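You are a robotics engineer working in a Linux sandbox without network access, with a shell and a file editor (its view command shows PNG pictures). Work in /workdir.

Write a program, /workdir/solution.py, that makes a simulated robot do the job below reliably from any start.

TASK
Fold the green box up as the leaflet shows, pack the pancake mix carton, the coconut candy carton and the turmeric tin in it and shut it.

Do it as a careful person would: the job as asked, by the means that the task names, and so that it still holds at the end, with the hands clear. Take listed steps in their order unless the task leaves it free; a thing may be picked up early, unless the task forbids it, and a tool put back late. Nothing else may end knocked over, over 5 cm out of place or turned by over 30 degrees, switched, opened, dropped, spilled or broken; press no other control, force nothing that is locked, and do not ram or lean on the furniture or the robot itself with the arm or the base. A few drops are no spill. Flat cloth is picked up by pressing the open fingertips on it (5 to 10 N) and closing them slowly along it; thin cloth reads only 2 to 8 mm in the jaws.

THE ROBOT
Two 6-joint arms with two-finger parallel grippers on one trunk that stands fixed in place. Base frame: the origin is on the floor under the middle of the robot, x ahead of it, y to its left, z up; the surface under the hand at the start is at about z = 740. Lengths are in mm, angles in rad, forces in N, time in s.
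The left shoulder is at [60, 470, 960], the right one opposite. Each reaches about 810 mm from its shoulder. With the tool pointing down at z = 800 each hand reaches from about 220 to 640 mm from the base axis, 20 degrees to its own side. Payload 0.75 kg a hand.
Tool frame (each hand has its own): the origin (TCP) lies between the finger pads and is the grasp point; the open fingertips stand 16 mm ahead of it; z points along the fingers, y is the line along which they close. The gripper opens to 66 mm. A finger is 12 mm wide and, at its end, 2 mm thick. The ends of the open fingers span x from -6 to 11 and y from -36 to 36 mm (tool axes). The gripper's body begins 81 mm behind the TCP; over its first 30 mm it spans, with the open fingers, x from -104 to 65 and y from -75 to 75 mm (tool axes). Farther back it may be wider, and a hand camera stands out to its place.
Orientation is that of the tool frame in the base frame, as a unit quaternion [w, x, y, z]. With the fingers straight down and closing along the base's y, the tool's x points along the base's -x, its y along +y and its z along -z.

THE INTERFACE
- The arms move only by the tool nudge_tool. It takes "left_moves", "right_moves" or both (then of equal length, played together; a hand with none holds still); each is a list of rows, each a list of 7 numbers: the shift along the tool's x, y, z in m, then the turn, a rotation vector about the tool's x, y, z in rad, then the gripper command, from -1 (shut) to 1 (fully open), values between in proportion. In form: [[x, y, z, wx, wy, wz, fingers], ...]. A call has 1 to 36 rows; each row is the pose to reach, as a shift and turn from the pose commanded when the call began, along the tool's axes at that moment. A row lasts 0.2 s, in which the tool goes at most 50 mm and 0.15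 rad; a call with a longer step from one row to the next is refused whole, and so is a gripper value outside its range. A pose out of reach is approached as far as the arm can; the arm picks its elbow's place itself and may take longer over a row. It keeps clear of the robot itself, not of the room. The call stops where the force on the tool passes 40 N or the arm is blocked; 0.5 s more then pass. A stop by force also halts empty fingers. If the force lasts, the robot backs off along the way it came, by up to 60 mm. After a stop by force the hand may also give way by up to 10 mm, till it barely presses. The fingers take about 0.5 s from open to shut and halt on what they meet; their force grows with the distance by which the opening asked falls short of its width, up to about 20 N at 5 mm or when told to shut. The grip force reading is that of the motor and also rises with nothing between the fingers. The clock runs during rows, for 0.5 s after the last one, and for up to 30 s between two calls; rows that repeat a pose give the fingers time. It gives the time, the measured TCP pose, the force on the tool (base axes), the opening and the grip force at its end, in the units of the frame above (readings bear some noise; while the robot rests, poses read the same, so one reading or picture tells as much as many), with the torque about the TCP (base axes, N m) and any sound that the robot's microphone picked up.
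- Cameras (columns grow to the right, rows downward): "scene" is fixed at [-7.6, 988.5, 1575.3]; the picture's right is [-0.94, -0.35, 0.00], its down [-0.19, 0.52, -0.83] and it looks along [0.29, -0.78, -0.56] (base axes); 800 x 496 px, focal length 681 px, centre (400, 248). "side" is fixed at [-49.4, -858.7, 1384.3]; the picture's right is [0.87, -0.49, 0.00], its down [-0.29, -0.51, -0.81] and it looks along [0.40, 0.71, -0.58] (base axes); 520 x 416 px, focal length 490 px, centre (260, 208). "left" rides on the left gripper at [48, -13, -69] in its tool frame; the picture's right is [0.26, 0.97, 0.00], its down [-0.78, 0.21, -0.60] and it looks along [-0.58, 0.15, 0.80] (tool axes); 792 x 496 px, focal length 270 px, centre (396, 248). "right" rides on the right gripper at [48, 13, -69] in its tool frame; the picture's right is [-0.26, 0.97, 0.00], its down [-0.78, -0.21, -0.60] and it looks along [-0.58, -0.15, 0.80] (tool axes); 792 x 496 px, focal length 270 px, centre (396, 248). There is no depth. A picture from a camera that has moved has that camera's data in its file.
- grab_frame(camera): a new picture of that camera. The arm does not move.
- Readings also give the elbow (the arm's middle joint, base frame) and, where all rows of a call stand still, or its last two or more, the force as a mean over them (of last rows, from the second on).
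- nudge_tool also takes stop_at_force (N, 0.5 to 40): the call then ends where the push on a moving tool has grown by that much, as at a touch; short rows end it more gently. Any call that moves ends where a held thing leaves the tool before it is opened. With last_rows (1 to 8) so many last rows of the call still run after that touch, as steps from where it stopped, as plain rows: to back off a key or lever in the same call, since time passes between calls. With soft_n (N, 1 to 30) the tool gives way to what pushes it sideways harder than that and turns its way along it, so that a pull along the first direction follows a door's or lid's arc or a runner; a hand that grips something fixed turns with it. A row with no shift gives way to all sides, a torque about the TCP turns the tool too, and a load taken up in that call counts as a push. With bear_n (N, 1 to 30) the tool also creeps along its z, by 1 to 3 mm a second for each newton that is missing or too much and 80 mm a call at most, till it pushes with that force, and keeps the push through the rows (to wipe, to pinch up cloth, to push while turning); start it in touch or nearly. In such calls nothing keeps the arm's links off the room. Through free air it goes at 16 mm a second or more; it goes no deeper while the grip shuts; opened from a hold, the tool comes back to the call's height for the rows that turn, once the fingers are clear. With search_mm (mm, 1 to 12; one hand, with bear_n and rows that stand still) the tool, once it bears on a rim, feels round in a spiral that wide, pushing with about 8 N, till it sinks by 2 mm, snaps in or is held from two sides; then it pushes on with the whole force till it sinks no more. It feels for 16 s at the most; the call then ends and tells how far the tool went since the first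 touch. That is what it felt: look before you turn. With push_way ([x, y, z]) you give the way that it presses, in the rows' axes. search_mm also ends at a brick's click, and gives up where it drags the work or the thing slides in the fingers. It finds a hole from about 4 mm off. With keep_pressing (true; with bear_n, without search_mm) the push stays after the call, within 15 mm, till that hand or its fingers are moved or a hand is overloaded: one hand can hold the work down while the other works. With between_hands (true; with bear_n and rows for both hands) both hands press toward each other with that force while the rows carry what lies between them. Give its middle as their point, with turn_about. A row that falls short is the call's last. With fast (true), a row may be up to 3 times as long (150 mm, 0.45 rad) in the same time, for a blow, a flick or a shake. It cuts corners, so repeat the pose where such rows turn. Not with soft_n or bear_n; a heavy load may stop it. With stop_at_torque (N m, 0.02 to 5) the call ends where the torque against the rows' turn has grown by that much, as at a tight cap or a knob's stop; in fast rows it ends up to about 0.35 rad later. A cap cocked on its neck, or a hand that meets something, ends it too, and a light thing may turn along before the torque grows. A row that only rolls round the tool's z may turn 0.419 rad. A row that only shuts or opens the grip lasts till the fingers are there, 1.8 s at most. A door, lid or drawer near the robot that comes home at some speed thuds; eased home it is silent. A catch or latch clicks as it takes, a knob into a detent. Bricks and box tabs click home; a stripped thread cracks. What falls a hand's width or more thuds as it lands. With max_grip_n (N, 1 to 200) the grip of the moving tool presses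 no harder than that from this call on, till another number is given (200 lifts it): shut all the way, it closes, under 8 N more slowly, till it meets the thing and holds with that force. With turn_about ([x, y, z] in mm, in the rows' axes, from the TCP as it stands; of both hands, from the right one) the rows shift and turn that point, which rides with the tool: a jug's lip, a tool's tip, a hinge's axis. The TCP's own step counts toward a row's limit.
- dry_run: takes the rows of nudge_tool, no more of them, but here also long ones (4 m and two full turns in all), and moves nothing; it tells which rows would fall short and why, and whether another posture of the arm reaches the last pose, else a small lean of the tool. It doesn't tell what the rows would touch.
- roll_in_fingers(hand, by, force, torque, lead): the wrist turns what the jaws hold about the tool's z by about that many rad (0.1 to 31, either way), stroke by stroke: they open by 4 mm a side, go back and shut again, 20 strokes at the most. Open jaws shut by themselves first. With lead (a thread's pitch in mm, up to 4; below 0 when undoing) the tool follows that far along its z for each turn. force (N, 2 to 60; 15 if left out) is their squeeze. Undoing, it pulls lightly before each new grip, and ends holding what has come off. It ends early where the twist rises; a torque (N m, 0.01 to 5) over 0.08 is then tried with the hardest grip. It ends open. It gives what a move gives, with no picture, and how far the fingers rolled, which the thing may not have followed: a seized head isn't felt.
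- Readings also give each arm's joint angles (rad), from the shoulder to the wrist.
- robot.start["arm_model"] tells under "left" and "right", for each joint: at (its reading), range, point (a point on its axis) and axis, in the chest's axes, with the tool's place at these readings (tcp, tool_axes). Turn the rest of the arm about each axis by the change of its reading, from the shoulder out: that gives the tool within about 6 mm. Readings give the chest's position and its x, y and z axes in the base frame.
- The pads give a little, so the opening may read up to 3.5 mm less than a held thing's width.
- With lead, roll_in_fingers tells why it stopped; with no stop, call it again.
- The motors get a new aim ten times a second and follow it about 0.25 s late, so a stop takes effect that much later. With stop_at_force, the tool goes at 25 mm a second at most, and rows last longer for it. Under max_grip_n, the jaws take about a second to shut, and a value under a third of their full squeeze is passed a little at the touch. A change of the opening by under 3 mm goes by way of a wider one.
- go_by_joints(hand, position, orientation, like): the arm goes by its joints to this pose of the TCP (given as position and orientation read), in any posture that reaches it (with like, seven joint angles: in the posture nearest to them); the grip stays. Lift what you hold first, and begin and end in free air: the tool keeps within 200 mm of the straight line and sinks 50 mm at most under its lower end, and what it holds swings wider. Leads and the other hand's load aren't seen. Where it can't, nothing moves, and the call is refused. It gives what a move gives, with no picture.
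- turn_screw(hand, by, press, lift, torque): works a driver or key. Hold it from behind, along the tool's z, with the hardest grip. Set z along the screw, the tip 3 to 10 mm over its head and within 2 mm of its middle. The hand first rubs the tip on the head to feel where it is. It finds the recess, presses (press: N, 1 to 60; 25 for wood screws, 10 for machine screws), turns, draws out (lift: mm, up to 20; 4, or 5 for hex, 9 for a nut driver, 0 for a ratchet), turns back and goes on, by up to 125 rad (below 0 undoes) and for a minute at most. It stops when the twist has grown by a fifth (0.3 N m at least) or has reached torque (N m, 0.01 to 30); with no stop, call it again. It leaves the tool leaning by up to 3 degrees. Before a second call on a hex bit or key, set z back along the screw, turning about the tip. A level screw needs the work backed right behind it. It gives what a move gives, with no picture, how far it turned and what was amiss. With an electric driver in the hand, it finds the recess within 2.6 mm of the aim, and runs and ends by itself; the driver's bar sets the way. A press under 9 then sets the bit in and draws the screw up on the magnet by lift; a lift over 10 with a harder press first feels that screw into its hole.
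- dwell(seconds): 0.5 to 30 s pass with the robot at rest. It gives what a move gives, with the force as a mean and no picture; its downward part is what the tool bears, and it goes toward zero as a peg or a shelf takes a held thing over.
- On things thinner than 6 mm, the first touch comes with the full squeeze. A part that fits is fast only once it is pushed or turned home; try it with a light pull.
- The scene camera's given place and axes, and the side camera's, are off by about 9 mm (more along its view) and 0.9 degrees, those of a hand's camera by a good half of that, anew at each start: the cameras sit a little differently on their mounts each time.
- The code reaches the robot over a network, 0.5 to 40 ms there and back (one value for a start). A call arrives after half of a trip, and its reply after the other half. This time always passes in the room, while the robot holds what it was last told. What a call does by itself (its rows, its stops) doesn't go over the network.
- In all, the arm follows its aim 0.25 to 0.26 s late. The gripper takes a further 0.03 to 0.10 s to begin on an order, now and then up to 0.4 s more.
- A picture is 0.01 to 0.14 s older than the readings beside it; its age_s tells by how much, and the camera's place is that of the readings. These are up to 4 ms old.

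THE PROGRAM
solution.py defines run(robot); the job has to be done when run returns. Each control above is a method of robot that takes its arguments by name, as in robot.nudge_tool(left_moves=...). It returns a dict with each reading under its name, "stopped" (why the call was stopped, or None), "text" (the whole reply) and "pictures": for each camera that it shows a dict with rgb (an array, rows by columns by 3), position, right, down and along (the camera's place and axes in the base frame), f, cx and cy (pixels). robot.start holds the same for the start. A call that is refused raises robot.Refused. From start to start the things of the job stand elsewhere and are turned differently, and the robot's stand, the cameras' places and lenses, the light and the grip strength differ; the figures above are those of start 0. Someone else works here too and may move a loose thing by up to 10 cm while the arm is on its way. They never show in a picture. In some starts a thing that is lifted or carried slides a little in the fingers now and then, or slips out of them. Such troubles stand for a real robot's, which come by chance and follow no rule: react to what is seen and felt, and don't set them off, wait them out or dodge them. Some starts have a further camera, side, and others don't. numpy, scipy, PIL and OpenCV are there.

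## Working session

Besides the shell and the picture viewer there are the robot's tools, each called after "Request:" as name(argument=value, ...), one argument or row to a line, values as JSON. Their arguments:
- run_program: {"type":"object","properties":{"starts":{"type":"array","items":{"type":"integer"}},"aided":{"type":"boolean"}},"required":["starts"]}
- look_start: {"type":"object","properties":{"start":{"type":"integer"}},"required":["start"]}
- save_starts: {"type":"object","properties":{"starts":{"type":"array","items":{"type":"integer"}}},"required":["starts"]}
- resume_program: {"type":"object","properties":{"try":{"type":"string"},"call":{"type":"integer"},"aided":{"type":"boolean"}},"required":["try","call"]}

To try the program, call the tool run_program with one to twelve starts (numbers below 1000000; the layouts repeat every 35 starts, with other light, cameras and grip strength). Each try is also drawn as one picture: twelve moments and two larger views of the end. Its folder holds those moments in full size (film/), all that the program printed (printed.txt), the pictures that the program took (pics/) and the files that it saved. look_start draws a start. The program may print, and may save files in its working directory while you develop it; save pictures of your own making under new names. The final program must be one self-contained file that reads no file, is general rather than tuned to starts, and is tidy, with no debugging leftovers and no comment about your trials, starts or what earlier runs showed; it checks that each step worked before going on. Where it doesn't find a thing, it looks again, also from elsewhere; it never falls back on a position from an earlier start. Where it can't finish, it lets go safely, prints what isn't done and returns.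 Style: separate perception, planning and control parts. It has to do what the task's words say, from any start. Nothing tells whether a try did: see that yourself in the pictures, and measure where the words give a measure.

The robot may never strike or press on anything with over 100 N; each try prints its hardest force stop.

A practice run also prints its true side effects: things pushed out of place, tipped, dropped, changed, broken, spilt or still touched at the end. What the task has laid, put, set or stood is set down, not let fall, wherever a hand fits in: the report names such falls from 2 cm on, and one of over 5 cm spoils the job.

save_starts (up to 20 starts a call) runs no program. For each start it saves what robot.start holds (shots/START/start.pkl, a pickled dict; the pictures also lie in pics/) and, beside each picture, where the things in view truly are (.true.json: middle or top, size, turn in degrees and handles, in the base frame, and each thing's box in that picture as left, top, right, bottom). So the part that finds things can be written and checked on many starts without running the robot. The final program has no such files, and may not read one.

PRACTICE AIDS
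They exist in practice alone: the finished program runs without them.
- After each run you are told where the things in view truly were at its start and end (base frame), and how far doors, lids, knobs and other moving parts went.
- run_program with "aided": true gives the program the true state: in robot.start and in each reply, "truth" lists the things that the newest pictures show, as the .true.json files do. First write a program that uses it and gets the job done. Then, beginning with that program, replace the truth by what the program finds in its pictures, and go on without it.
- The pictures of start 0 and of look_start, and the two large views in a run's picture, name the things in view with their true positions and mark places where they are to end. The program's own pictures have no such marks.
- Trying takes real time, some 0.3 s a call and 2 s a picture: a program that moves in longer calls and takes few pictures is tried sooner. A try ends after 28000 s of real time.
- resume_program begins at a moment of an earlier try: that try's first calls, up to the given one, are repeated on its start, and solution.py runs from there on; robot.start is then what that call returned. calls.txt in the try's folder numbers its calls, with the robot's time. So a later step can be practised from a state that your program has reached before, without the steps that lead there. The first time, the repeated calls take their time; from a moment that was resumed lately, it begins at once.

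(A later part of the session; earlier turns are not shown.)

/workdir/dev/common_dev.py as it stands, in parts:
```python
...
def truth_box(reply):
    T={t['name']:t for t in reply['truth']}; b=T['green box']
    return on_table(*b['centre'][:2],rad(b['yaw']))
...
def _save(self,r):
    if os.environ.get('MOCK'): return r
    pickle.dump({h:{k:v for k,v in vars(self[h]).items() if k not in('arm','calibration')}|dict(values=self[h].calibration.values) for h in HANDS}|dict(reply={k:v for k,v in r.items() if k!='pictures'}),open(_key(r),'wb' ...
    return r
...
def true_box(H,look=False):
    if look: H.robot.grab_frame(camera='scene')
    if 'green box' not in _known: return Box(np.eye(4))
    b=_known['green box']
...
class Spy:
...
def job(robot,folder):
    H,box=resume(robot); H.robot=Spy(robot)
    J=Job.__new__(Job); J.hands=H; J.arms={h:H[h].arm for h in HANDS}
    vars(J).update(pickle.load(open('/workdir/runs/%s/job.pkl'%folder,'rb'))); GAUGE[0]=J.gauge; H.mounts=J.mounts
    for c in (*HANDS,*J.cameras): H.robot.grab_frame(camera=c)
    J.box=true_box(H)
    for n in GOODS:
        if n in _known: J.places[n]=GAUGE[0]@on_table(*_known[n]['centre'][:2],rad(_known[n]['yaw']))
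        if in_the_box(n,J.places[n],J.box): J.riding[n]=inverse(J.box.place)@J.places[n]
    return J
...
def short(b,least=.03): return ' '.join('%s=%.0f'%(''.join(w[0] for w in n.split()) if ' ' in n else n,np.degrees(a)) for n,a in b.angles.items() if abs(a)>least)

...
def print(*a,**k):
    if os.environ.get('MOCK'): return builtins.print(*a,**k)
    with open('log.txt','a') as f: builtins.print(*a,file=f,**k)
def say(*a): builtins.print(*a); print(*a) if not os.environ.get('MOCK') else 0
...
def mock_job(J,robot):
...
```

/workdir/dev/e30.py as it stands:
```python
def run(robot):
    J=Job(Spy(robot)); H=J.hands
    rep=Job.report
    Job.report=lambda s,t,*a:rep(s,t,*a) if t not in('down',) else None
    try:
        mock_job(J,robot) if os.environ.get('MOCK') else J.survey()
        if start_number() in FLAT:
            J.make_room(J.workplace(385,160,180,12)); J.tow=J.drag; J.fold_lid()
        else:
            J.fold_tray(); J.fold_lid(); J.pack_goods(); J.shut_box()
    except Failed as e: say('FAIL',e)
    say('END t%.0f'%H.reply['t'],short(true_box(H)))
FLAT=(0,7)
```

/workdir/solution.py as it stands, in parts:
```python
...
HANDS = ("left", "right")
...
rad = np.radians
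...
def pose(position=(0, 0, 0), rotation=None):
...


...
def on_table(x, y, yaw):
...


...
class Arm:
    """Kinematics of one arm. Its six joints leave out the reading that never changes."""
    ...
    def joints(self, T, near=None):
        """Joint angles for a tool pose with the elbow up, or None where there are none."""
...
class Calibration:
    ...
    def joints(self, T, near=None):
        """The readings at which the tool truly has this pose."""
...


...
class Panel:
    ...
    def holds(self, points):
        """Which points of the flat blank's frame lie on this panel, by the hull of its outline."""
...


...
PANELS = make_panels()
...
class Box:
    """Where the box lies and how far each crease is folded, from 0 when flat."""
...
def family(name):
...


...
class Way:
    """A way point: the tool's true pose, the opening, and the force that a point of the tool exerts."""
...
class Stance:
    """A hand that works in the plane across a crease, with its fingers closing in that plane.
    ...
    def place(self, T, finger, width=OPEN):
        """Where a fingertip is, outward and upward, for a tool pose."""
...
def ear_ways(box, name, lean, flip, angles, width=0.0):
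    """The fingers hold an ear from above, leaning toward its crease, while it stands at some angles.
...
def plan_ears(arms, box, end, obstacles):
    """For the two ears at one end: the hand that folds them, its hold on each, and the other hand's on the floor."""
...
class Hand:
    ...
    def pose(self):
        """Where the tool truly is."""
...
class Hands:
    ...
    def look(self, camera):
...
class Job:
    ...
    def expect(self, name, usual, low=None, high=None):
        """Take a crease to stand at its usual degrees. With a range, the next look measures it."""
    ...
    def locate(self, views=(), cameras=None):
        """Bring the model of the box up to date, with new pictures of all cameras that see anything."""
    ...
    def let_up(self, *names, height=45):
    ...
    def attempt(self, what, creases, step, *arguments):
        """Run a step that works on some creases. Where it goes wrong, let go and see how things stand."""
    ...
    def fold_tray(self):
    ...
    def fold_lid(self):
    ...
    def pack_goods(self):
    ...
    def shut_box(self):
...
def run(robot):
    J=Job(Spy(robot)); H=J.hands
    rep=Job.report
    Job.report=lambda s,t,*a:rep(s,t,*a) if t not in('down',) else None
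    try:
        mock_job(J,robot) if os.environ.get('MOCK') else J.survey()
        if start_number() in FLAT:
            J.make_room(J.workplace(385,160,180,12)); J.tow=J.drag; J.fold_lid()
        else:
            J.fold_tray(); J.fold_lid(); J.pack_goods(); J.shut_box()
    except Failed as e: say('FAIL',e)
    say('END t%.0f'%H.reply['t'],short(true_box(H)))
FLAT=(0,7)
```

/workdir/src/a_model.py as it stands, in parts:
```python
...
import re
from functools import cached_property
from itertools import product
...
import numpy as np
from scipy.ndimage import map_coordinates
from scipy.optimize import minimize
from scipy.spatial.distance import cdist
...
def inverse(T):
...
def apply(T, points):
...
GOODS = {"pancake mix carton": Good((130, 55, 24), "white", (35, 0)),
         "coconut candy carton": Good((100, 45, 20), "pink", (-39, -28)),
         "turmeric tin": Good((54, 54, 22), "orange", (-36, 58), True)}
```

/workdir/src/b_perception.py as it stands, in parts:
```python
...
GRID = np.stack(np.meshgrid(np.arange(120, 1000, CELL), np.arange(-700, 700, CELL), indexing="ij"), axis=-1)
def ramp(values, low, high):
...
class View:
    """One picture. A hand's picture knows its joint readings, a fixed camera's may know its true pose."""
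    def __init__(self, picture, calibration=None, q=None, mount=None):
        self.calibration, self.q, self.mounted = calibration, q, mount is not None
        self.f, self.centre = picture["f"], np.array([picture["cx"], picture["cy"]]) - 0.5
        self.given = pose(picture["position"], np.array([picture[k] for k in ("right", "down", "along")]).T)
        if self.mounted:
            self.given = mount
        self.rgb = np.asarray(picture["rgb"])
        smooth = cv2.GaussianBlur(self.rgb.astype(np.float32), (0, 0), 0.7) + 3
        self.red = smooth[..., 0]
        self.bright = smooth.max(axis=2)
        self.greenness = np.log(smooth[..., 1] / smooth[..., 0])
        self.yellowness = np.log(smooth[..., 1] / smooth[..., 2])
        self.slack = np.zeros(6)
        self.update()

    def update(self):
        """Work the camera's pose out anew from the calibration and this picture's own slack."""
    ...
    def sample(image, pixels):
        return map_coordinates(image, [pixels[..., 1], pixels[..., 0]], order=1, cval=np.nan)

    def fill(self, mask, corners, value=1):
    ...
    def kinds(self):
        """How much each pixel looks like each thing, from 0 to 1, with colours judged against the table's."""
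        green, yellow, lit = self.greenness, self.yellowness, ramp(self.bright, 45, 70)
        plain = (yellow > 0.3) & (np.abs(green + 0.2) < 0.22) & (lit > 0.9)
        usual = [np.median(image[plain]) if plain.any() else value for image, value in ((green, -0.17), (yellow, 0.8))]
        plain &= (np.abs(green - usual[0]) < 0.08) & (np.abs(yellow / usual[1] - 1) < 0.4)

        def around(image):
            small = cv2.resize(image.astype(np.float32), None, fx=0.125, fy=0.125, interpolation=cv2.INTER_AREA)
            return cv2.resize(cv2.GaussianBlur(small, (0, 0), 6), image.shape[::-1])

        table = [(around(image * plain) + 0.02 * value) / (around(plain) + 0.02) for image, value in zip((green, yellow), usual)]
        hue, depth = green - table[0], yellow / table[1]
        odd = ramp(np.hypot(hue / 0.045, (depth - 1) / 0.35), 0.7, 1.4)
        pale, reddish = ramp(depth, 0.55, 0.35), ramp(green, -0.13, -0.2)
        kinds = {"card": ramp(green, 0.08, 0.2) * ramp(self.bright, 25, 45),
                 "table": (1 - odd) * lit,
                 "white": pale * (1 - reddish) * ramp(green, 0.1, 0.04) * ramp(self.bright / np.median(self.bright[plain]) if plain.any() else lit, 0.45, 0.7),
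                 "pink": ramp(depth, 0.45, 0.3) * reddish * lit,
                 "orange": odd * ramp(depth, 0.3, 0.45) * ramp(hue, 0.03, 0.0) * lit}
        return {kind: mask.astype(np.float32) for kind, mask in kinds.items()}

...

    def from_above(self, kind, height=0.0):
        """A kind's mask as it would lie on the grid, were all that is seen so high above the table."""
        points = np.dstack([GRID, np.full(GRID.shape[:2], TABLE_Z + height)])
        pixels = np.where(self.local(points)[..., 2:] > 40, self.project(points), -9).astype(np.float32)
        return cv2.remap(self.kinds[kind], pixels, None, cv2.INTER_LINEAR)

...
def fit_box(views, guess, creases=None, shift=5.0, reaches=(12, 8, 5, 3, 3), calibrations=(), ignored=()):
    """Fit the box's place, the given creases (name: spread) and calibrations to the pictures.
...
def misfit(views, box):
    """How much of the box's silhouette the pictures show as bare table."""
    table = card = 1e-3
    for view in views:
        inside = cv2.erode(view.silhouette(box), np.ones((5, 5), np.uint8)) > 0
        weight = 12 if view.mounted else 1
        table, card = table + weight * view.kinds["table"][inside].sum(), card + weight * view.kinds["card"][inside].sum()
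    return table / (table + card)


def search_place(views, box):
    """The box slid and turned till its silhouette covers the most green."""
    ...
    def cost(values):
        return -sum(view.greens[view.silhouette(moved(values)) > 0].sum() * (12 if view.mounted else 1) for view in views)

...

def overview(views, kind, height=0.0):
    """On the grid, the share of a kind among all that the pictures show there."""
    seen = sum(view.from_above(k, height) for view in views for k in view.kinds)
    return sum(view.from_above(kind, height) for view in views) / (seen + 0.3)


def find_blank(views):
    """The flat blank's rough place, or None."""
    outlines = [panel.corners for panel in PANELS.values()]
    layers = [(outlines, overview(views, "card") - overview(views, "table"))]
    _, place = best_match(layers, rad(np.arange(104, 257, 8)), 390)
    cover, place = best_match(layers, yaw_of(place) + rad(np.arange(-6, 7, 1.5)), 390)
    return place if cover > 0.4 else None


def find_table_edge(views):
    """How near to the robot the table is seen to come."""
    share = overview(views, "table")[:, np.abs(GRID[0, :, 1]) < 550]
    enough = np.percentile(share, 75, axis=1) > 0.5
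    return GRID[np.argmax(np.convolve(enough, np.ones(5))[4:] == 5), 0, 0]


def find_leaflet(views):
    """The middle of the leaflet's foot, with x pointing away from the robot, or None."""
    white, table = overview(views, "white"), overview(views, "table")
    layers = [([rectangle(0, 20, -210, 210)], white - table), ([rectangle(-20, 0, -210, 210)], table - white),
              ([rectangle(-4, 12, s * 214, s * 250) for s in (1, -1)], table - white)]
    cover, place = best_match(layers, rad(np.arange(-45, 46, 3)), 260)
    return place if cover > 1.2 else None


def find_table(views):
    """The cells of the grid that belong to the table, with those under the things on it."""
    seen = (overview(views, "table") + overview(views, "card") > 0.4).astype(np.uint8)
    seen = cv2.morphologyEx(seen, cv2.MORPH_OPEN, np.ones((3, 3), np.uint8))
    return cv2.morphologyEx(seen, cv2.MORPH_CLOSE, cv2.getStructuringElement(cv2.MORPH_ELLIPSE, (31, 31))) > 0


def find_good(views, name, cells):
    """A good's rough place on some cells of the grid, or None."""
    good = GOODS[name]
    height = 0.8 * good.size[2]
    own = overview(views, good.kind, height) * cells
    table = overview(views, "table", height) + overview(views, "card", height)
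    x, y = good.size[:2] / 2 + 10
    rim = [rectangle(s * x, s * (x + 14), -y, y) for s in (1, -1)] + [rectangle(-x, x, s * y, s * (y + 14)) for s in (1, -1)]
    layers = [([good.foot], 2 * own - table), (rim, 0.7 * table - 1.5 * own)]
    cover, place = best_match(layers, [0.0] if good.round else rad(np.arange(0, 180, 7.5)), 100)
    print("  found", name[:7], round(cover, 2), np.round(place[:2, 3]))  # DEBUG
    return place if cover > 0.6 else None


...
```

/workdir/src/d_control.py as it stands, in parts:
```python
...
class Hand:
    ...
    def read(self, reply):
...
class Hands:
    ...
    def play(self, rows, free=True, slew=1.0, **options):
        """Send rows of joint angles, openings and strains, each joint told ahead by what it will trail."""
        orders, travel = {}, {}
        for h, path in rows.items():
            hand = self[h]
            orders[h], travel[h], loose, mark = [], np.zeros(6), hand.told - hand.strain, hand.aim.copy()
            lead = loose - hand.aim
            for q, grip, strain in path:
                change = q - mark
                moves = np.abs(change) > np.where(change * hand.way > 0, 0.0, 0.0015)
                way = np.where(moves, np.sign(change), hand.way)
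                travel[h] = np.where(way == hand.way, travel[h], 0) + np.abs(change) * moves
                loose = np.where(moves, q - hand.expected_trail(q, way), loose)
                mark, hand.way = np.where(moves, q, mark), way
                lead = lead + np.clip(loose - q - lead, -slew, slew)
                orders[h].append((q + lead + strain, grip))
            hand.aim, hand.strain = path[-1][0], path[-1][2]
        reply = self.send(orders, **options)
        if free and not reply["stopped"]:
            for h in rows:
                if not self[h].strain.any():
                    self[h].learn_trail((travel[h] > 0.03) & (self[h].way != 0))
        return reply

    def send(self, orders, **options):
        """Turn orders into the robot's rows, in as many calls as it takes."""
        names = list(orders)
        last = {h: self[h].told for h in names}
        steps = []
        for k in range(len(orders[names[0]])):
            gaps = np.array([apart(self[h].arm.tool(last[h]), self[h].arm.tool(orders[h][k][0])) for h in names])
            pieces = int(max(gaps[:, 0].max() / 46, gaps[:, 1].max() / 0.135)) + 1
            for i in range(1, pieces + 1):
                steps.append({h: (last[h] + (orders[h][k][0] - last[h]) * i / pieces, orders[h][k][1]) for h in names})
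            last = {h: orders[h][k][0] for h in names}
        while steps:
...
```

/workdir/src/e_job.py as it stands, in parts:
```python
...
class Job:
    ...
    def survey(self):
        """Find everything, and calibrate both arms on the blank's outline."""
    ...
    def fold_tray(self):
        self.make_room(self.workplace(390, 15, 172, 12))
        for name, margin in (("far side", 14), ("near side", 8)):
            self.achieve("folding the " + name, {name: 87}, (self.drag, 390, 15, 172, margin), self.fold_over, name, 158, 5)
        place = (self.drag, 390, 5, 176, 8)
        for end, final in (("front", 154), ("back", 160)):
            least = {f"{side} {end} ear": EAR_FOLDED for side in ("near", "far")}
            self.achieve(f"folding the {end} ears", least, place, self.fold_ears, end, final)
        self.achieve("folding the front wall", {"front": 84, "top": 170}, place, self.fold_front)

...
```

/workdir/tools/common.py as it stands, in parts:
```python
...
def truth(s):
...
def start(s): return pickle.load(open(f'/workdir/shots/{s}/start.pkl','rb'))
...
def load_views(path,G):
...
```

```bash
cd /workdir; python3 - <<'E'
p='/workdir/src/d_control.py'; s=open(p).read()
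s=s.replace("orders[h].append((q + lead + strain, grip))","orders[h].append((q + lead + strain, grip))")
s=s.replace('''        names = list(orders)
        last =''','''        orders = {h: [(np.clip(q, *(self[h].arm.limits + (0.003, -0.003)).T), grip) for q, grip in rows] for h, rows in orders.items()}
        names = list(orders)
        last =''')
open(p,'w').write(s)
E
tools/build.sh dev/common_dev.py dev/e30.py; cat > tools/t26.py <<'E'
import sys,os; sys.path[:0]=['/workdir','/workdir/tools']; os.environ['MOCK']='1'
import numpy as np, solution as S, common, io, contextlib
from solution import *
s0=common.start(0); arms={h:Arm(h,s0) for h in HANDS}
for x,y in ((390,5),(365,5),(405,5),(390,20),(390,-10)):
  for yaw in (168,172,176,180,184):
    b=Box(on_table(x,y,rad(yaw)),{n:rad(90 if 'side' in n else -22) for n in PANELS if 'side' in n or 'ear' in n})
    out=[]
    for end in ('front','back'):
        try:
            with contextlib.redirect_stdout(io.StringIO()): w,holds,pin=plan_ears(arms,b,end,np.zeros((0,4)))
            for n,h in holds.items():
                q=None;m=9
                for way in ear_ways(b,n,*h,np.linspace(-22,160,10)):
                    q=arms[w].joints(way.T,q); m=min(m,np.minimum(q-arms[w].limits[:,0],arms[w].limits[:,1]-q).min())
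                out.append('%s %.2f'%(h,m))
        except Failed as e: out.append('FAIL')
    print(x,y,yaw,out)
E
python3 tools/t26.py
```

```text
390 5 168 ['(6, -1) 0.51', '(6, -1) 0.10', 'FAIL']
390 5 172 ['(6, -1) 0.42', '(6, -1) 0.15', '(6, 1) 0.06', '(6, 1) 0.28']
390 5 176 ['(6, -1) 0.34', '(6, -1) 0.20', '(6, 1) 0.15', '(6, 1) 0.24']
390 5 180 ['(0, -1) 0.30', '(6, -1) 0.24', '(6, 1) 0.24', '(6, 1) 0.20']
390 5 184 ['(6, -1) 0.16', '(6, -1) 0.28', '(6, 1) 0.32', '(6, 1) 0.16']
365 5 168 ['(6, -1) 0.46', '(6, -1) 0.21', '(6, -1) 0.02', '(6, 1) 0.38']
365 5 172 ['(6, -1) 0.37', '(6, -1) 0.25', '(6, 1) 0.01', '(6, 1) 0.35']
365 5 176 ['(6, -1) 0.29', '(6, -1) 0.28', '(6, 1) 0.10', '(6, 1) 0.32']
365 5 180 ['(-6, -1) 0.32', '(6, -1) 0.32', '(-6, 1) 0.30', '(6, 1) 0.29']
365 5 184 ['(6, -1) 0.11', '(6, -1) 0.35', '(6, 1) 0.28', '(6, 1) 0.25']
405 5 168 ['FAIL', '(0, 1) 0.02', '(6, 1) 0.27']
405 5 172 ['(6, -1) 0.45', '(6, -1) 0.07', '(6, 1) 0.09', '(6, 1) 0.23']
405 5 176 ['(6, -1) 0.36', '(6, -1) 0.13', '(6, 1) 0.18', '(6, 1) 0.19']
405 5 180 ['(6, -1) 0.28', '(6, -1) 0.18', '(6, 1) 0.26', '(6, 1) 0.14']
405 5 184 ['(-6, -1) 0.29', '(6, -1) 0.22', '(6, 1) 0.35', '(6, 1) 0.08']
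390 20 168 ['(6, -1) 0.53', '(6, -1) 0.17', '(18, -1) 0.02', '(6, 1) 0.27']
390 20 172 ['(6, -1) 0.44', '(6, -1) 0.21', '(6, 1) 0.05', '(6, 1) 0.23']
390 20 176 ['(6, -1) 0.35', '(6, -1) 0.25', '(6, 1) 0.13', '(6, 1) 0.19']
390 20 180 ['(6, -1) 0.26', '(6, -1) 0.28', '(6, 1) 0.22', '(6, 1) 0.14']
390 20 184 ['(-6, -1) 0.28', '(6, -1) 0.32', '(6, 1) 0.31', '(6, 1) 0.08']
390 -10 168 ['FAIL', '(-6, 1) 0.02', '(6, 1) 0.35']
390 -10 172 ['(6, -1) 0.41', '(6, -1) 0.07', '(6, 1) 0.08', '(6, 1) 0.32']
390 -10 176 ['(6, -1) 0.32', '(6, -1) 0.13', '(-6, 1) 0.27', '(6, 1) 0.29']
390 -10 180 ['(6, -1) 0.23', '(6, -1) 0.18', '(6, 1) 0.25', '(6, 1) 0.25']
390 -10 184 ['(6, -1) 0.14', '(6, -1) 0.23', '(6, 1) 0.34', '(6, 1) 0.22']
```

```bash
cd /workdir; for r in runs/04[0-9]* runs/05[0-8]* runs/065*; do f=$(ls -tr --time-style=+%T -l $r | awk 'NR==2{print $6}'); l=$(ls -tr --time-style=+%T -l $r | tail -1| awk '{print $6}'); echo $r $f $l $(wc -l < $r/calls.txt) $(tail -1 $r/calls.txt | cut -c1-14) $(grep -h -m1 "resumed at" $r/printed.txt $r/log.txt 2>/dev/null); done
```

```text
runs/040_start12 00:00:00 15:53:25 171 171 318.9 s gr resumed at 108.90_395.9_-166.2.pkl off 0.30
runs/041_start12 00:00:00 16:11:20 311 311 536.9 s nu resumed at 108.90_395.9_-166.2.pkl off 0.30
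runs/042_start12 00:00:00 16:30:47 178 178 327.4 s nu resumed at 256.50_485.9_85.7.pkl off 0.60
runs/043_start12 00:00:00 16:41:15 309 309 526.0 s nu resumed at 278.80_430.9_-48.1.pkl off 0.60
runs/044_start12 00:00:00 17:18:10 222 222 408.4 s gr resumed at 256.50_485.9_85.7.pkl off 0.60
runs/045_start12 00:00:00 17:32:34 368 368 667.8 s nu resumed at 408.40_429.4_-76.4.pkl off 0.20
runs/046_start12 00:00:00 17:48:03 382 382 680.0 s gr resumed at 666.10_391.0_-44.6.pkl off 0.40
runs/047_start12 00:00:00 17:51:45 386 386 680.8 s gr resumed at 671.00_388.5_-44.4.pkl off 0.20
runs/048_start12 00:00:00 17:54:27 398 398 688.1 s gr resumed at 677.40_384.9_-45.2.pkl off 0.40
runs/049_start12 00:00:00 18:12:15 627 627 1054.4 s n resumed at 688.10_385.5_-46.3.pkl off 0.40
runs/050_start12 00:00:00 18:47:11 749 749 1233.6 s n resumed at 810.50_387.7_-379.3.pkl off 0.80
runs/051_start12 00:00:00 18:58:57 76 76 116.6 s gra
runs/052_start12 00:00:00 19:02:38 132 132 119.7 s gr resumed at 78.40_382.5_-40.2.pkl off 0.40
runs/053_start12 00:00:00 19:04:50 77 77 117.9 s gra resumed at 78.40_382.5_-40.2.pkl off 0.40
runs/054_start12 00:00:00 19:08:52 85 85 131.7 s gra resumed at 78.40_382.5_-40.2.pkl off 0.40
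runs/055_start12 00:00:00 19:11:52 81 81 121.1 s gra resumed at 78.40_382.5_-40.2.pkl off 0.40
runs/056_start12 00:00:00 19:19:09 124 124 212.6 s nu resumed at 78.40_382.5_-40.2.pkl off 0.40
runs/057_start12 00:00:00 19:29:43 135 135 197.8 s gr resumed at 78.40_382.5_-40.2.pkl off 0.40
runs/058_start12 00:00:00 19:44:57 181 181 274.3 s nu resumed at 78.40_382.5_-40.2.pkl off 0.40
runs/065_start12 00:00:00 21:40:38 476 476 805.9 s nu
```

```bash
cd /workdir; awk '$2>572 && $2<600' runs/066_start12/calls.txt | cut -c1-110; grep "== front" runs/066_start12/log.txt; python3 -c "
import pickle;print({k:type(v).__name__ for k,v in pickle.load(open('runs/066_start12/job.pkl','rb')).items()})"; ls tmp/st | grep -E "^58[0-9]\." | head -40 | tr '\n' ' '
```

```text
346 572.1 s nudge_tool
347 572.2 s grab_frame
348 574.2 s nudge_tool
349 574.3 s grab_frame
350 575.9 s nudge_tool
351 575.9 s grab_frame
352 577.8 s nudge_tool
353 577.8 s grab_frame
354 579.2 s nudge_tool
355 580.7 s nudge_tool
356 580.7 s grab_frame
357 582.0 s nudge_tool
358 582.0 s grab_frame
359 585.4 s nudge_tool
360 586.7 s nudge_tool
361 588.6 s nudge_tool
362 589.7 s nudge_tool
363 591.6 s nudge_tool
364 594.8 s nudge_tool
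365 596.1 s nudge_tool
366 597.5 s nudge_tool
367 598.3 s nudge_tool
== front 0 1 pin [ 0. 45.  3.] [ 0.21  0.27 -0.94]
{'cameras': 'list', 'leaflet': 'ndarray', 'table': 'ndarray', 'table_edge': 'float64', 'places': 'dict', 'packed': 'list', 'pins': 'dict', 'mounts': 'dict', 'gauge': 'ndarray'}
580.10_421.1_-30.7.pkl 580.70_400.2_-41.4.pkl 580.80_398.6_-96.9.pkl 581.80_418.0_-30.7.pkl 582.00_400.5_-41.4.pkl 583.20_420.3_-379.2.pkl 583.50_337.2_-96.3.pkl 583.50_414.7_-30.7.pkl 584.50_421.7_-379.4.pkl 585.10_413.2_-30.7.pkl 585.40_402.1_-41.6.pkl 585.50_383.9_-42.9.pkl 585.90_421.7_-379.5.pkl 586.00_335.5_-43.8.pkl 586.70_402.1_-41.4.pkl 587.40_335.2_-45.2.pkl 587.40_383.6_-42.9.pkl 587.90_412.4_-31.1.pkl 588.60_383.4_-43.1.pkl 588.60_401.9_-41.2.pkl 588.70_335.0_-43.5.pkl 588.70_412.5_-31.0.pkl 589.00_397.1_-379.8.pkl 589.40_383.5_-43.1.pkl 589.70_401.9_-41.2.pkl 
```

```bash
free -m; cat /sys/fs/cgroup/memory.max /sys/fs/cgroup/memory.peak 2>/dev/null; cd /workdir; du -sh runs tmp; df -h /workdir | tail -1; ls runs/059_start*/survey.pkl; sed -n 1,30p tools/t10.py
```

```text
               total        used        free      shared  buff/cache   available
Mem:            3984         372        3483          13         361        3612
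Swap:              0           0           0
1.7G	runs
90M	tmp
/dev/vda        252G  3.4G   78G   5% /
runs/059_start2/survey.pkl
runs/059_start25/survey.pkl
runs/059_start30/survey.pkl
runs/059_start5/survey.pkl
runs/059_start9/survey.pkl
import sys,time; sys.path.insert(0,'/workdir/tools')
from common import *
exec(''.join(open(f).read() for f in sorted(glob.glob('/workdir/src/[a-c]_*.py'))))
np.set_printoptions(suppress=True,linewidth=200)
for s in sys.argv[1:]:
    V,cal,T=load_views(glob.glob(f'/workdir/runs/059_start{s}/survey.pkl')[0],globals()); T=truth(int(s))|T
    g=T['green box']; t0=time.time()
    err=lambda b:np.round([*(b[:2,3]-g['centre'][:2]),np.degrees(wrap(yaw_of(b)-rad(g['yaw'])))],1)
    high=V[:-16]; b=find_blank(high); print(s,len(high),'rough',err(b))
    box=Box(b); C=list(cal.values())
    H=[v for v in high if v.calibration]
    box,n,d=fit_box(H,box,shift=25,reaches=(40,30,20,12,8,5),calibrations=C); print(' high',err(box.place),n)
    box,n,d=fit_box(H+V[-16:],box,shift=25,reaches=(30,20,12,8,5,3,3),calibrations=C); print(' all',err(box.place),n,np.round(list(d.values()),2),round(time.time()-t0,1))
    print('  n per view',[len(find_edges(v,box,2)[0]) for v in V if v.calibration])
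    for h in HANDS: v=cal[h].values; print('  ',h,np.round(np.degrees(v[:12]),2),np.round(v[12:15],1),np.round(np.degrees(v[15:]),2))
    print('  slack rms',np.round(np.std([v.slack for v in V if v.calibration],axis=0)*1000,1))
    F=[v for v in V if not v.calibration]
    _,n,_=fit_box(F,box,shift=0.01,reaches=(20,12,8,5,3)); print('  fixed',n)
    L=find_leaflet(high); print('  edge',find_table_edge(high),'leaf',None if L is None else np.round([*L[:2,3],np.degrees(yaw_of(L))]),T.get('leaflet',{}).get('centre'))
    for name in GOODS:
        c,p=find_good(V,name); e=lambda p:np.round([*(p[:2,3]-T[name]['centre'][:2]),np.degrees(wrap(2*(yaw_of(p)-rad(T[name]['yaw'])))/2)],1)
        near=[v for v in V if v.calibration and np.all(np.abs(v.project(p[:3,3])-(396,200))<(330,170))]
        p2,sh=fit_good(near,name,p) if near else (p,0)
        print('  ',name,round(c,2),e(p),len(near),e(p2),round(sh,2))
    cv2.imwrite(f'/workdir/tmp/sv{s}.png',sheet([overlay(v,box,globals()) for v in V[2:]],5,0.4))
    print(round(time.time()-t0,1))
```

```bash
cd /workdir; python3 - <<'E'
def sub(s,a,b,n=1):
    assert s.count(a)>=1,a
    return s.replace(a,b,n)
p='/workdir/src/b_perception.py'; s=open(p).read()
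a=s.index("        self.red = smooth"); b=s.index("        self.slack = np.zeros(6)")
s=s[:a]+'''        self.red, self.bright, self.greenness, self.yellowness = (image.astype(np.float16) for image in (
            smooth[..., 0], smooth.max(axis=2), np.log(smooth[..., 1] / smooth[..., 0]), np.log(smooth[..., 1] / smooth[..., 2])))
'''+s[b:]
s=sub(s,'''        return map_coordinates(image, [pixels[..., 1], pixels[..., 0]], order=1, cval=np.nan)
''','''        """An image's values between its pixels; not a number outside it."""
        inside = np.all((pixels >= 0) & (pixels < np.array(image.shape[::-1]) - 1), axis=-1)
        (u, a), (v, b) = (np.divmod(np.where(inside, pixels[..., k], 0), 1) for k in (0, 1))
        u, v = u.astype(int), v.astype(int)
        rows = [(1 - a) * image[v + k, u] + a * image[v + k, u + 1] for k in (0, 1)]
        return np.where(inside, (1 - b) * rows[0] + b * rows[1], np.nan)
''')
s=sub(s,'''        green, yellow, lit = self.greenness, self.yellowness, ramp(self.bright, 45, 70)
''','''        green, yellow, bright = (image.astype(np.float32) for image in (self.greenness, self.yellowness, self.bright))
        lit = ramp(bright, 45, 70)
''')
s=sub(s,"* ramp(self.bright, 25, 45),","* ramp(bright, 25, 45),")
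s=sub(s,"ramp(self.bright / np.median(self.bright[plain]) if","ramp(bright / np.median(bright[plain]) if")
s=sub(s,"mask.astype(np.float32) for kind","mask.astype(np.float16) for kind")
s=sub(s,"cv2.remap(self.kinds[kind], pixels","cv2.remap(self.kinds[kind].astype(np.float32), pixels")
s=sub(s,'''        table, card = table + weight * view.kinds["table"][inside].sum(), card + weight * view.kinds["card"][inside].sum()
''','''        table += weight * view.kinds["table"][inside].sum(dtype=float)
        card += weight * view.kinds["card"][inside].sum(dtype=float)
''')
s=sub(s,"> 0].sum() * (12","> 0].sum(dtype=float) * (12")
s=sub(s,'''    def from_above(self, kind, height=0.0):
        """A kind's mask as it would lie on the grid, were all that is seen so high above the table."""
''','''    def from_above(self, height):
        """Each kind's mask as it would lie on the grid, were all that is seen so high above the table."""
''')
s=sub(s,"        return cv2.remap(self.kinds[kind].astype(np.float32), pixels, None, cv2.INTER_LINEAR)\n","        return {kind: cv2.remap(mask.astype(np.float32), pixels, None, cv2.INTER_LINEAR) for kind, mask in self.kinds.items()}\n")
a=s.index("def overview("); b=s.index("def find_blank")
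s=s[:a]+'''def overview(views, height=0.0):
    """On the grid, the share of each kind among all that the pictures show there."""
    seen = Counter()
    for view in views:
        seen.update(view.from_above(height))
    return {kind: share / (sum(seen.values()) + 0.3) for kind, share in seen.items()}


'''+s[b:]
s=sub(s,'''    layers = [(outlines, overview(views, "card") - overview(views, "table"))]''','''    seen = overview(views)
    layers = [(outlines, seen["card"] - seen["table"])]''')
s=sub(s,'overview(views, "table")[:, np','overview(views)["table"][:, np')
s=sub(s,'''    white, table = overview(views, "white"), overview(views, "table")
''','''    white, table = map(overview(views).get, ("white", "table"))
''')
s=sub(s,'''    seen = (overview(views, "table") + overview(views, "card") > 0.4).astype(np.uint8)''','''    seen = (sum(map(overview(views).get, ("table", "card"))) > 0.4).astype(np.uint8)''')
s=sub(s,'''    height = 0.8 * good.size[2]
    own = overview(views, good.kind, height) * cells
    table = overview(views, "table", height) + overview(views, "card", height)
''','''    seen = overview(views, 0.8 * good.size[2])
    own, table = seen[good.kind] * cells, seen["table"] + seen["card"]
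''')
open(p,'w').write(s)
p='/workdir/src/a_model.py'; s=open(p).read()
s=sub(s,"from scipy.ndimage import map_coordinates\n","")
s=sub(s,"from functools","from collections import Counter\nfrom functools")
open(p,'w').write(s)
p='/workdir/src/e_job.py'; s=open(p).read()
s=sub(s,"place = (self.drag, 390, 5, 176, 8)","place = (self.drag, 387, 8, 180, 8)")
open(p,'w').write(s)
E
tools/build.sh dev/common_dev.py dev/e30.py; cat > tools/t27.py <<'E'
import sys,os,time,resource; sys.path[:0]=['/workdir','/workdir/tools']; os.environ['MOCK']='1'
import numpy as np, solution as S, common, glob
from solution import *
ims=[]
for s in sys.argv[1:]:
    V,cal,T=common.load_views(glob.glob(f'/workdir/runs/059_start{s}/survey.pkl')[0],vars(S)); T=common.truth(int(s))|T; t0=time.time()
    high=V[:-16]; H=[v for v in high if v.calibration]; C=list(cal.values())
    box,n,d=fit_box(H,Box(find_blank(high)),shift=25,reaches=(40,30,20,12,8,5),calibrations=C)
    box,n,d=fit_box(H+V[-16:],box,shift=25,reaches=(30,20,12,8,5,3,3),calibrations=C)
    fit_box([v for v in V if not v.calibration],box,shift=0.01,reaches=(20,12,8,5,3))
    tab=find_table(V); L=find_leaflet(high); print(s,n,'edge',find_table_edge(high),np.round(L[:2,3]))
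    x,y=apply(inverse(L),np.dstack([GRID,np.zeros(GRID.shape[:2])]))[...,:2].transpose(2,0,1); tab&=(x<0)|(np.abs(y)>215)
    im=np.dstack([tab*160]*3).astype(np.uint8)
    for name in GOODS:
        for vs in (V,high):
            p=find_good(vs,name,tab)
        c=T[name]['centre']; print('    true',np.round(c[:2])); cv2.circle(im,(int((c[1]+700)/4),int((c[0]-120)/4)),4,(0,0,255),-1)
    ims.append(im); print(round(time.time()-t0,1),'s',resource.getrusage(0).ru_maxrss//1024,'MB'); del V,high,H,vs
cv2.imwrite('/workdir/tmp/v.png',np.hstack(ims))
E
python3 tools/t27.py 2 25 30 5 9
```

```text
2 2729 edge 280.0 [712. 112.]
  found pancake 2.09 [ 420. -400.]
  found pancake 2.31 [ 420. -400.]
    true [ 420. -397.]
  found coconut 2.01 [408. 420.]
  found coconut 2.29 [408. 416.]
    true [411. 419.]
  found turmeri 1.72 [604. 328.]
  found turmeri 1.94 [604. 328.]
    true [608. 330.]
4.4 s 346 MB
25 2747 edge 180.0 [608. -44.]
  found pancake 2.05 [ 456. -492.]
  found pancake 2.28 [ 456. -488.]
    true [ 463. -484.]
  found coconut 2.01 [448. 232.]
  found coconut 2.32 [448. 232.]
    true [448. 234.]
  found turmeri 1.86 [312. 268.]
  found turmeri 2.18 [312. 268.]
    true [314. 267.]
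4.2 s 356 MB
30 2908 edge 232.0 [676. 180.]
  found pancake 2.01 [ 348. -340.]
  found pancake 2.09 [ 348. -340.]
    true [ 351. -335.]
  found coconut 2.09 [424. 544.]
  found coconut 2.22 [424. 544.]
    true [418. 548.]
  found turmeri 1.58 [320. 516.]
  found turmeri 1.43 [320. 516.]
    true [316. 519.]
4.4 s 358 MB
5 2498 edge 192.0 [544. -20.]
  found pancake 2.1 [ 424. -428.]
  found pancake 2.15 [ 424. -424.]
    true [ 433. -427.]
  found coconut 2.23 [304. 368.]
  found coconut 2.29 [304. 368.]
    true [317. 367.]
  found turmeri 2.2 [548. 312.]
  found turmeri 2.33 [548. 312.]
    true [559. 310.]
4.0 s 358 MB
9 2224 edge 208.0 [560.  32.]
  found pancake 1.79 [ 548. -432.]
  found pancake 2.26 [ 548. -432.]
    true [ 544. -431.]
  found coconut 2.18 [404. 324.]
  found coconut 2.32 [404. 324.]
    true [399. 324.]
  found turmeri 2.08 [320. 376.]
  found turmeri 2.19 [320. 380.]
    true [314. 377.]
4.1 s 358 MB
```

View /workdir/tmp/v.png

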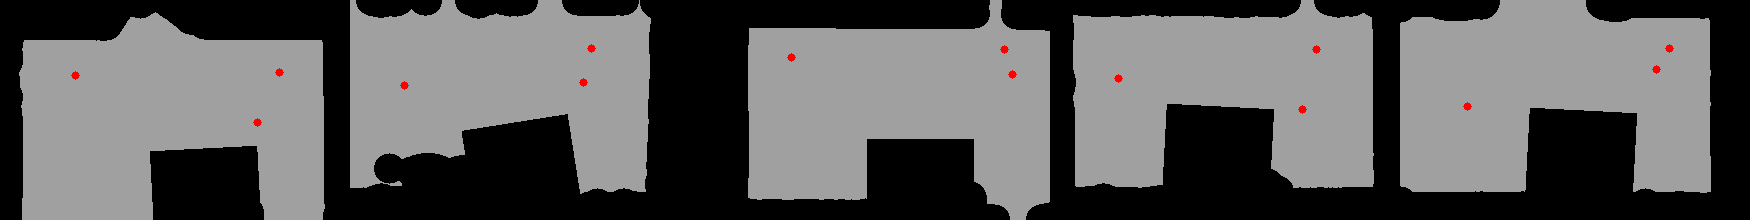

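```bash
cd /workdir; sed -i 's/return place if cover > 0.6 else None/return place if cover > 1.0 else None/' src/b_perception.py; python3 - <<'E'
p='/workdir/dev/common_dev.py'; s=open(p).read()
s=s.replace("GAUGE[0]=J.gauge; H.mounts=J.mounts\n","""GAUGE[0]=J.gauge; J.riding={}; J.loose={}; J.table=J.table>.4
    for c,m in J.mounts.items():
        if m.shape==(6,): v=H.look(c); v.slack=m; v.update(); m=v.camera
        H.mounts[c]=m
""")
s=s.replace("    if os.environ.get('MOCK'): return r\n    pickle.dump({h:","    if os.environ.get('MOCK'): return r\n    pickle.dump({h:")
open(p,'w').write(s)
E
cat > dev/e30.py <<'E'
def run(robot):
    rep=Job.report
    Job.report=lambda s,t,*a:rep(s,t,*a) if t not in('down',) else None
    resumed=robot.start['t']>5
    J=job(robot,'066_start12') if resumed else Job(Spy(robot)); H=J.hands
    try:
        if resumed:
            J.pins={'right':(Way(H['right'].goal,0.0),22,13)}
            S=Stance(J.box,'front',0,0,1)
            for n in family('front'): J.expect(n,90)
            J.attempt('tabs',family('front'),J.fix_tabs,S); J.let_up('right'); J.locate()
        else:
            mock_job(J,robot) if os.environ.get('MOCK') else J.survey()
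        J.fold_tray() if not resumed else 0
        J.fold_lid(); J.pack_goods(); J.shut_box()
    except Failed as e: say('FAIL',e)
    say('END t%.0f'%H.reply['t'],short(true_box(H)))
E
tools/build.sh dev/common_dev.py dev/e30.py; python3 tools/t24.py q 066_start3 | head -3; cd tmp; START=1 N=5 python3 ../tools/mock.py | tail -3; cd ..
cat > tmp/jt.py <<'E'
import sys,os,pickle; sys.path[:0]=['/workdir','/workdir/tools']; os.environ['MOCK']='1'
import solution as S, common, numpy as np
s0=common.start(12); d=pickle.load(open('/workdir/tmp/st/582.00_400.5_-41.4.pkl','rb'))
class R:
    start=d['reply']; Refused=KeyError
    def grab_frame(s,camera): return dict(pictures={camera:s0['pictures'][camera]},truth=list(common.truth(12).values())+d['reply'].get('truth',[]))
J=S.job(R(),'066_start12'); print(S.short(J.box),J.hands.mounts.keys(),J.riding)
v=[J.hands.look(c) for c in ('left','scene')]; b=S.Box(S.truth_box(dict(truth=common.truth(12).values())))
import time; t=time.time(); v=[S.View(s0['pictures'][c],mount=S.View(s0['pictures'][c]).camera) for c in s0['pictures']]
g=S.Box(S.pose((70,-60,0))@b.place); print(S.misfit(v,b),S.misfit(v,g),S.search_place(v,g).place[:2,3]-b.place[:2,3],time.time()-t)
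E
python3 tmp/jt.py
```

```text
* 3 006 0.2s 2 [-0.3  0.5] -0.1 fs 78:+6
* 3 012 1.4s 3 [ 0.3 -0.9] -0.1 ns 91:+3 nfe -19:-2 nbe -29:+13
* 3 022 0.8s 2 [ 0.7 -0.7] 0.1 front 30:-4 top 39:+16
END t0 

mock time 836 calls 569
resumed at 582.00_400.5_-41.4.pkl off 0.00
front=89 top=96 inner=64 ns=90 nfe=90 nbe=90 fs=90 ffe=90 fbe=89 dict_keys(['scene', 'side']) {}
0.03126036374916823 0.1625270908423112 [4.53003833 4.5830957 ] 0.4071793556213379
```

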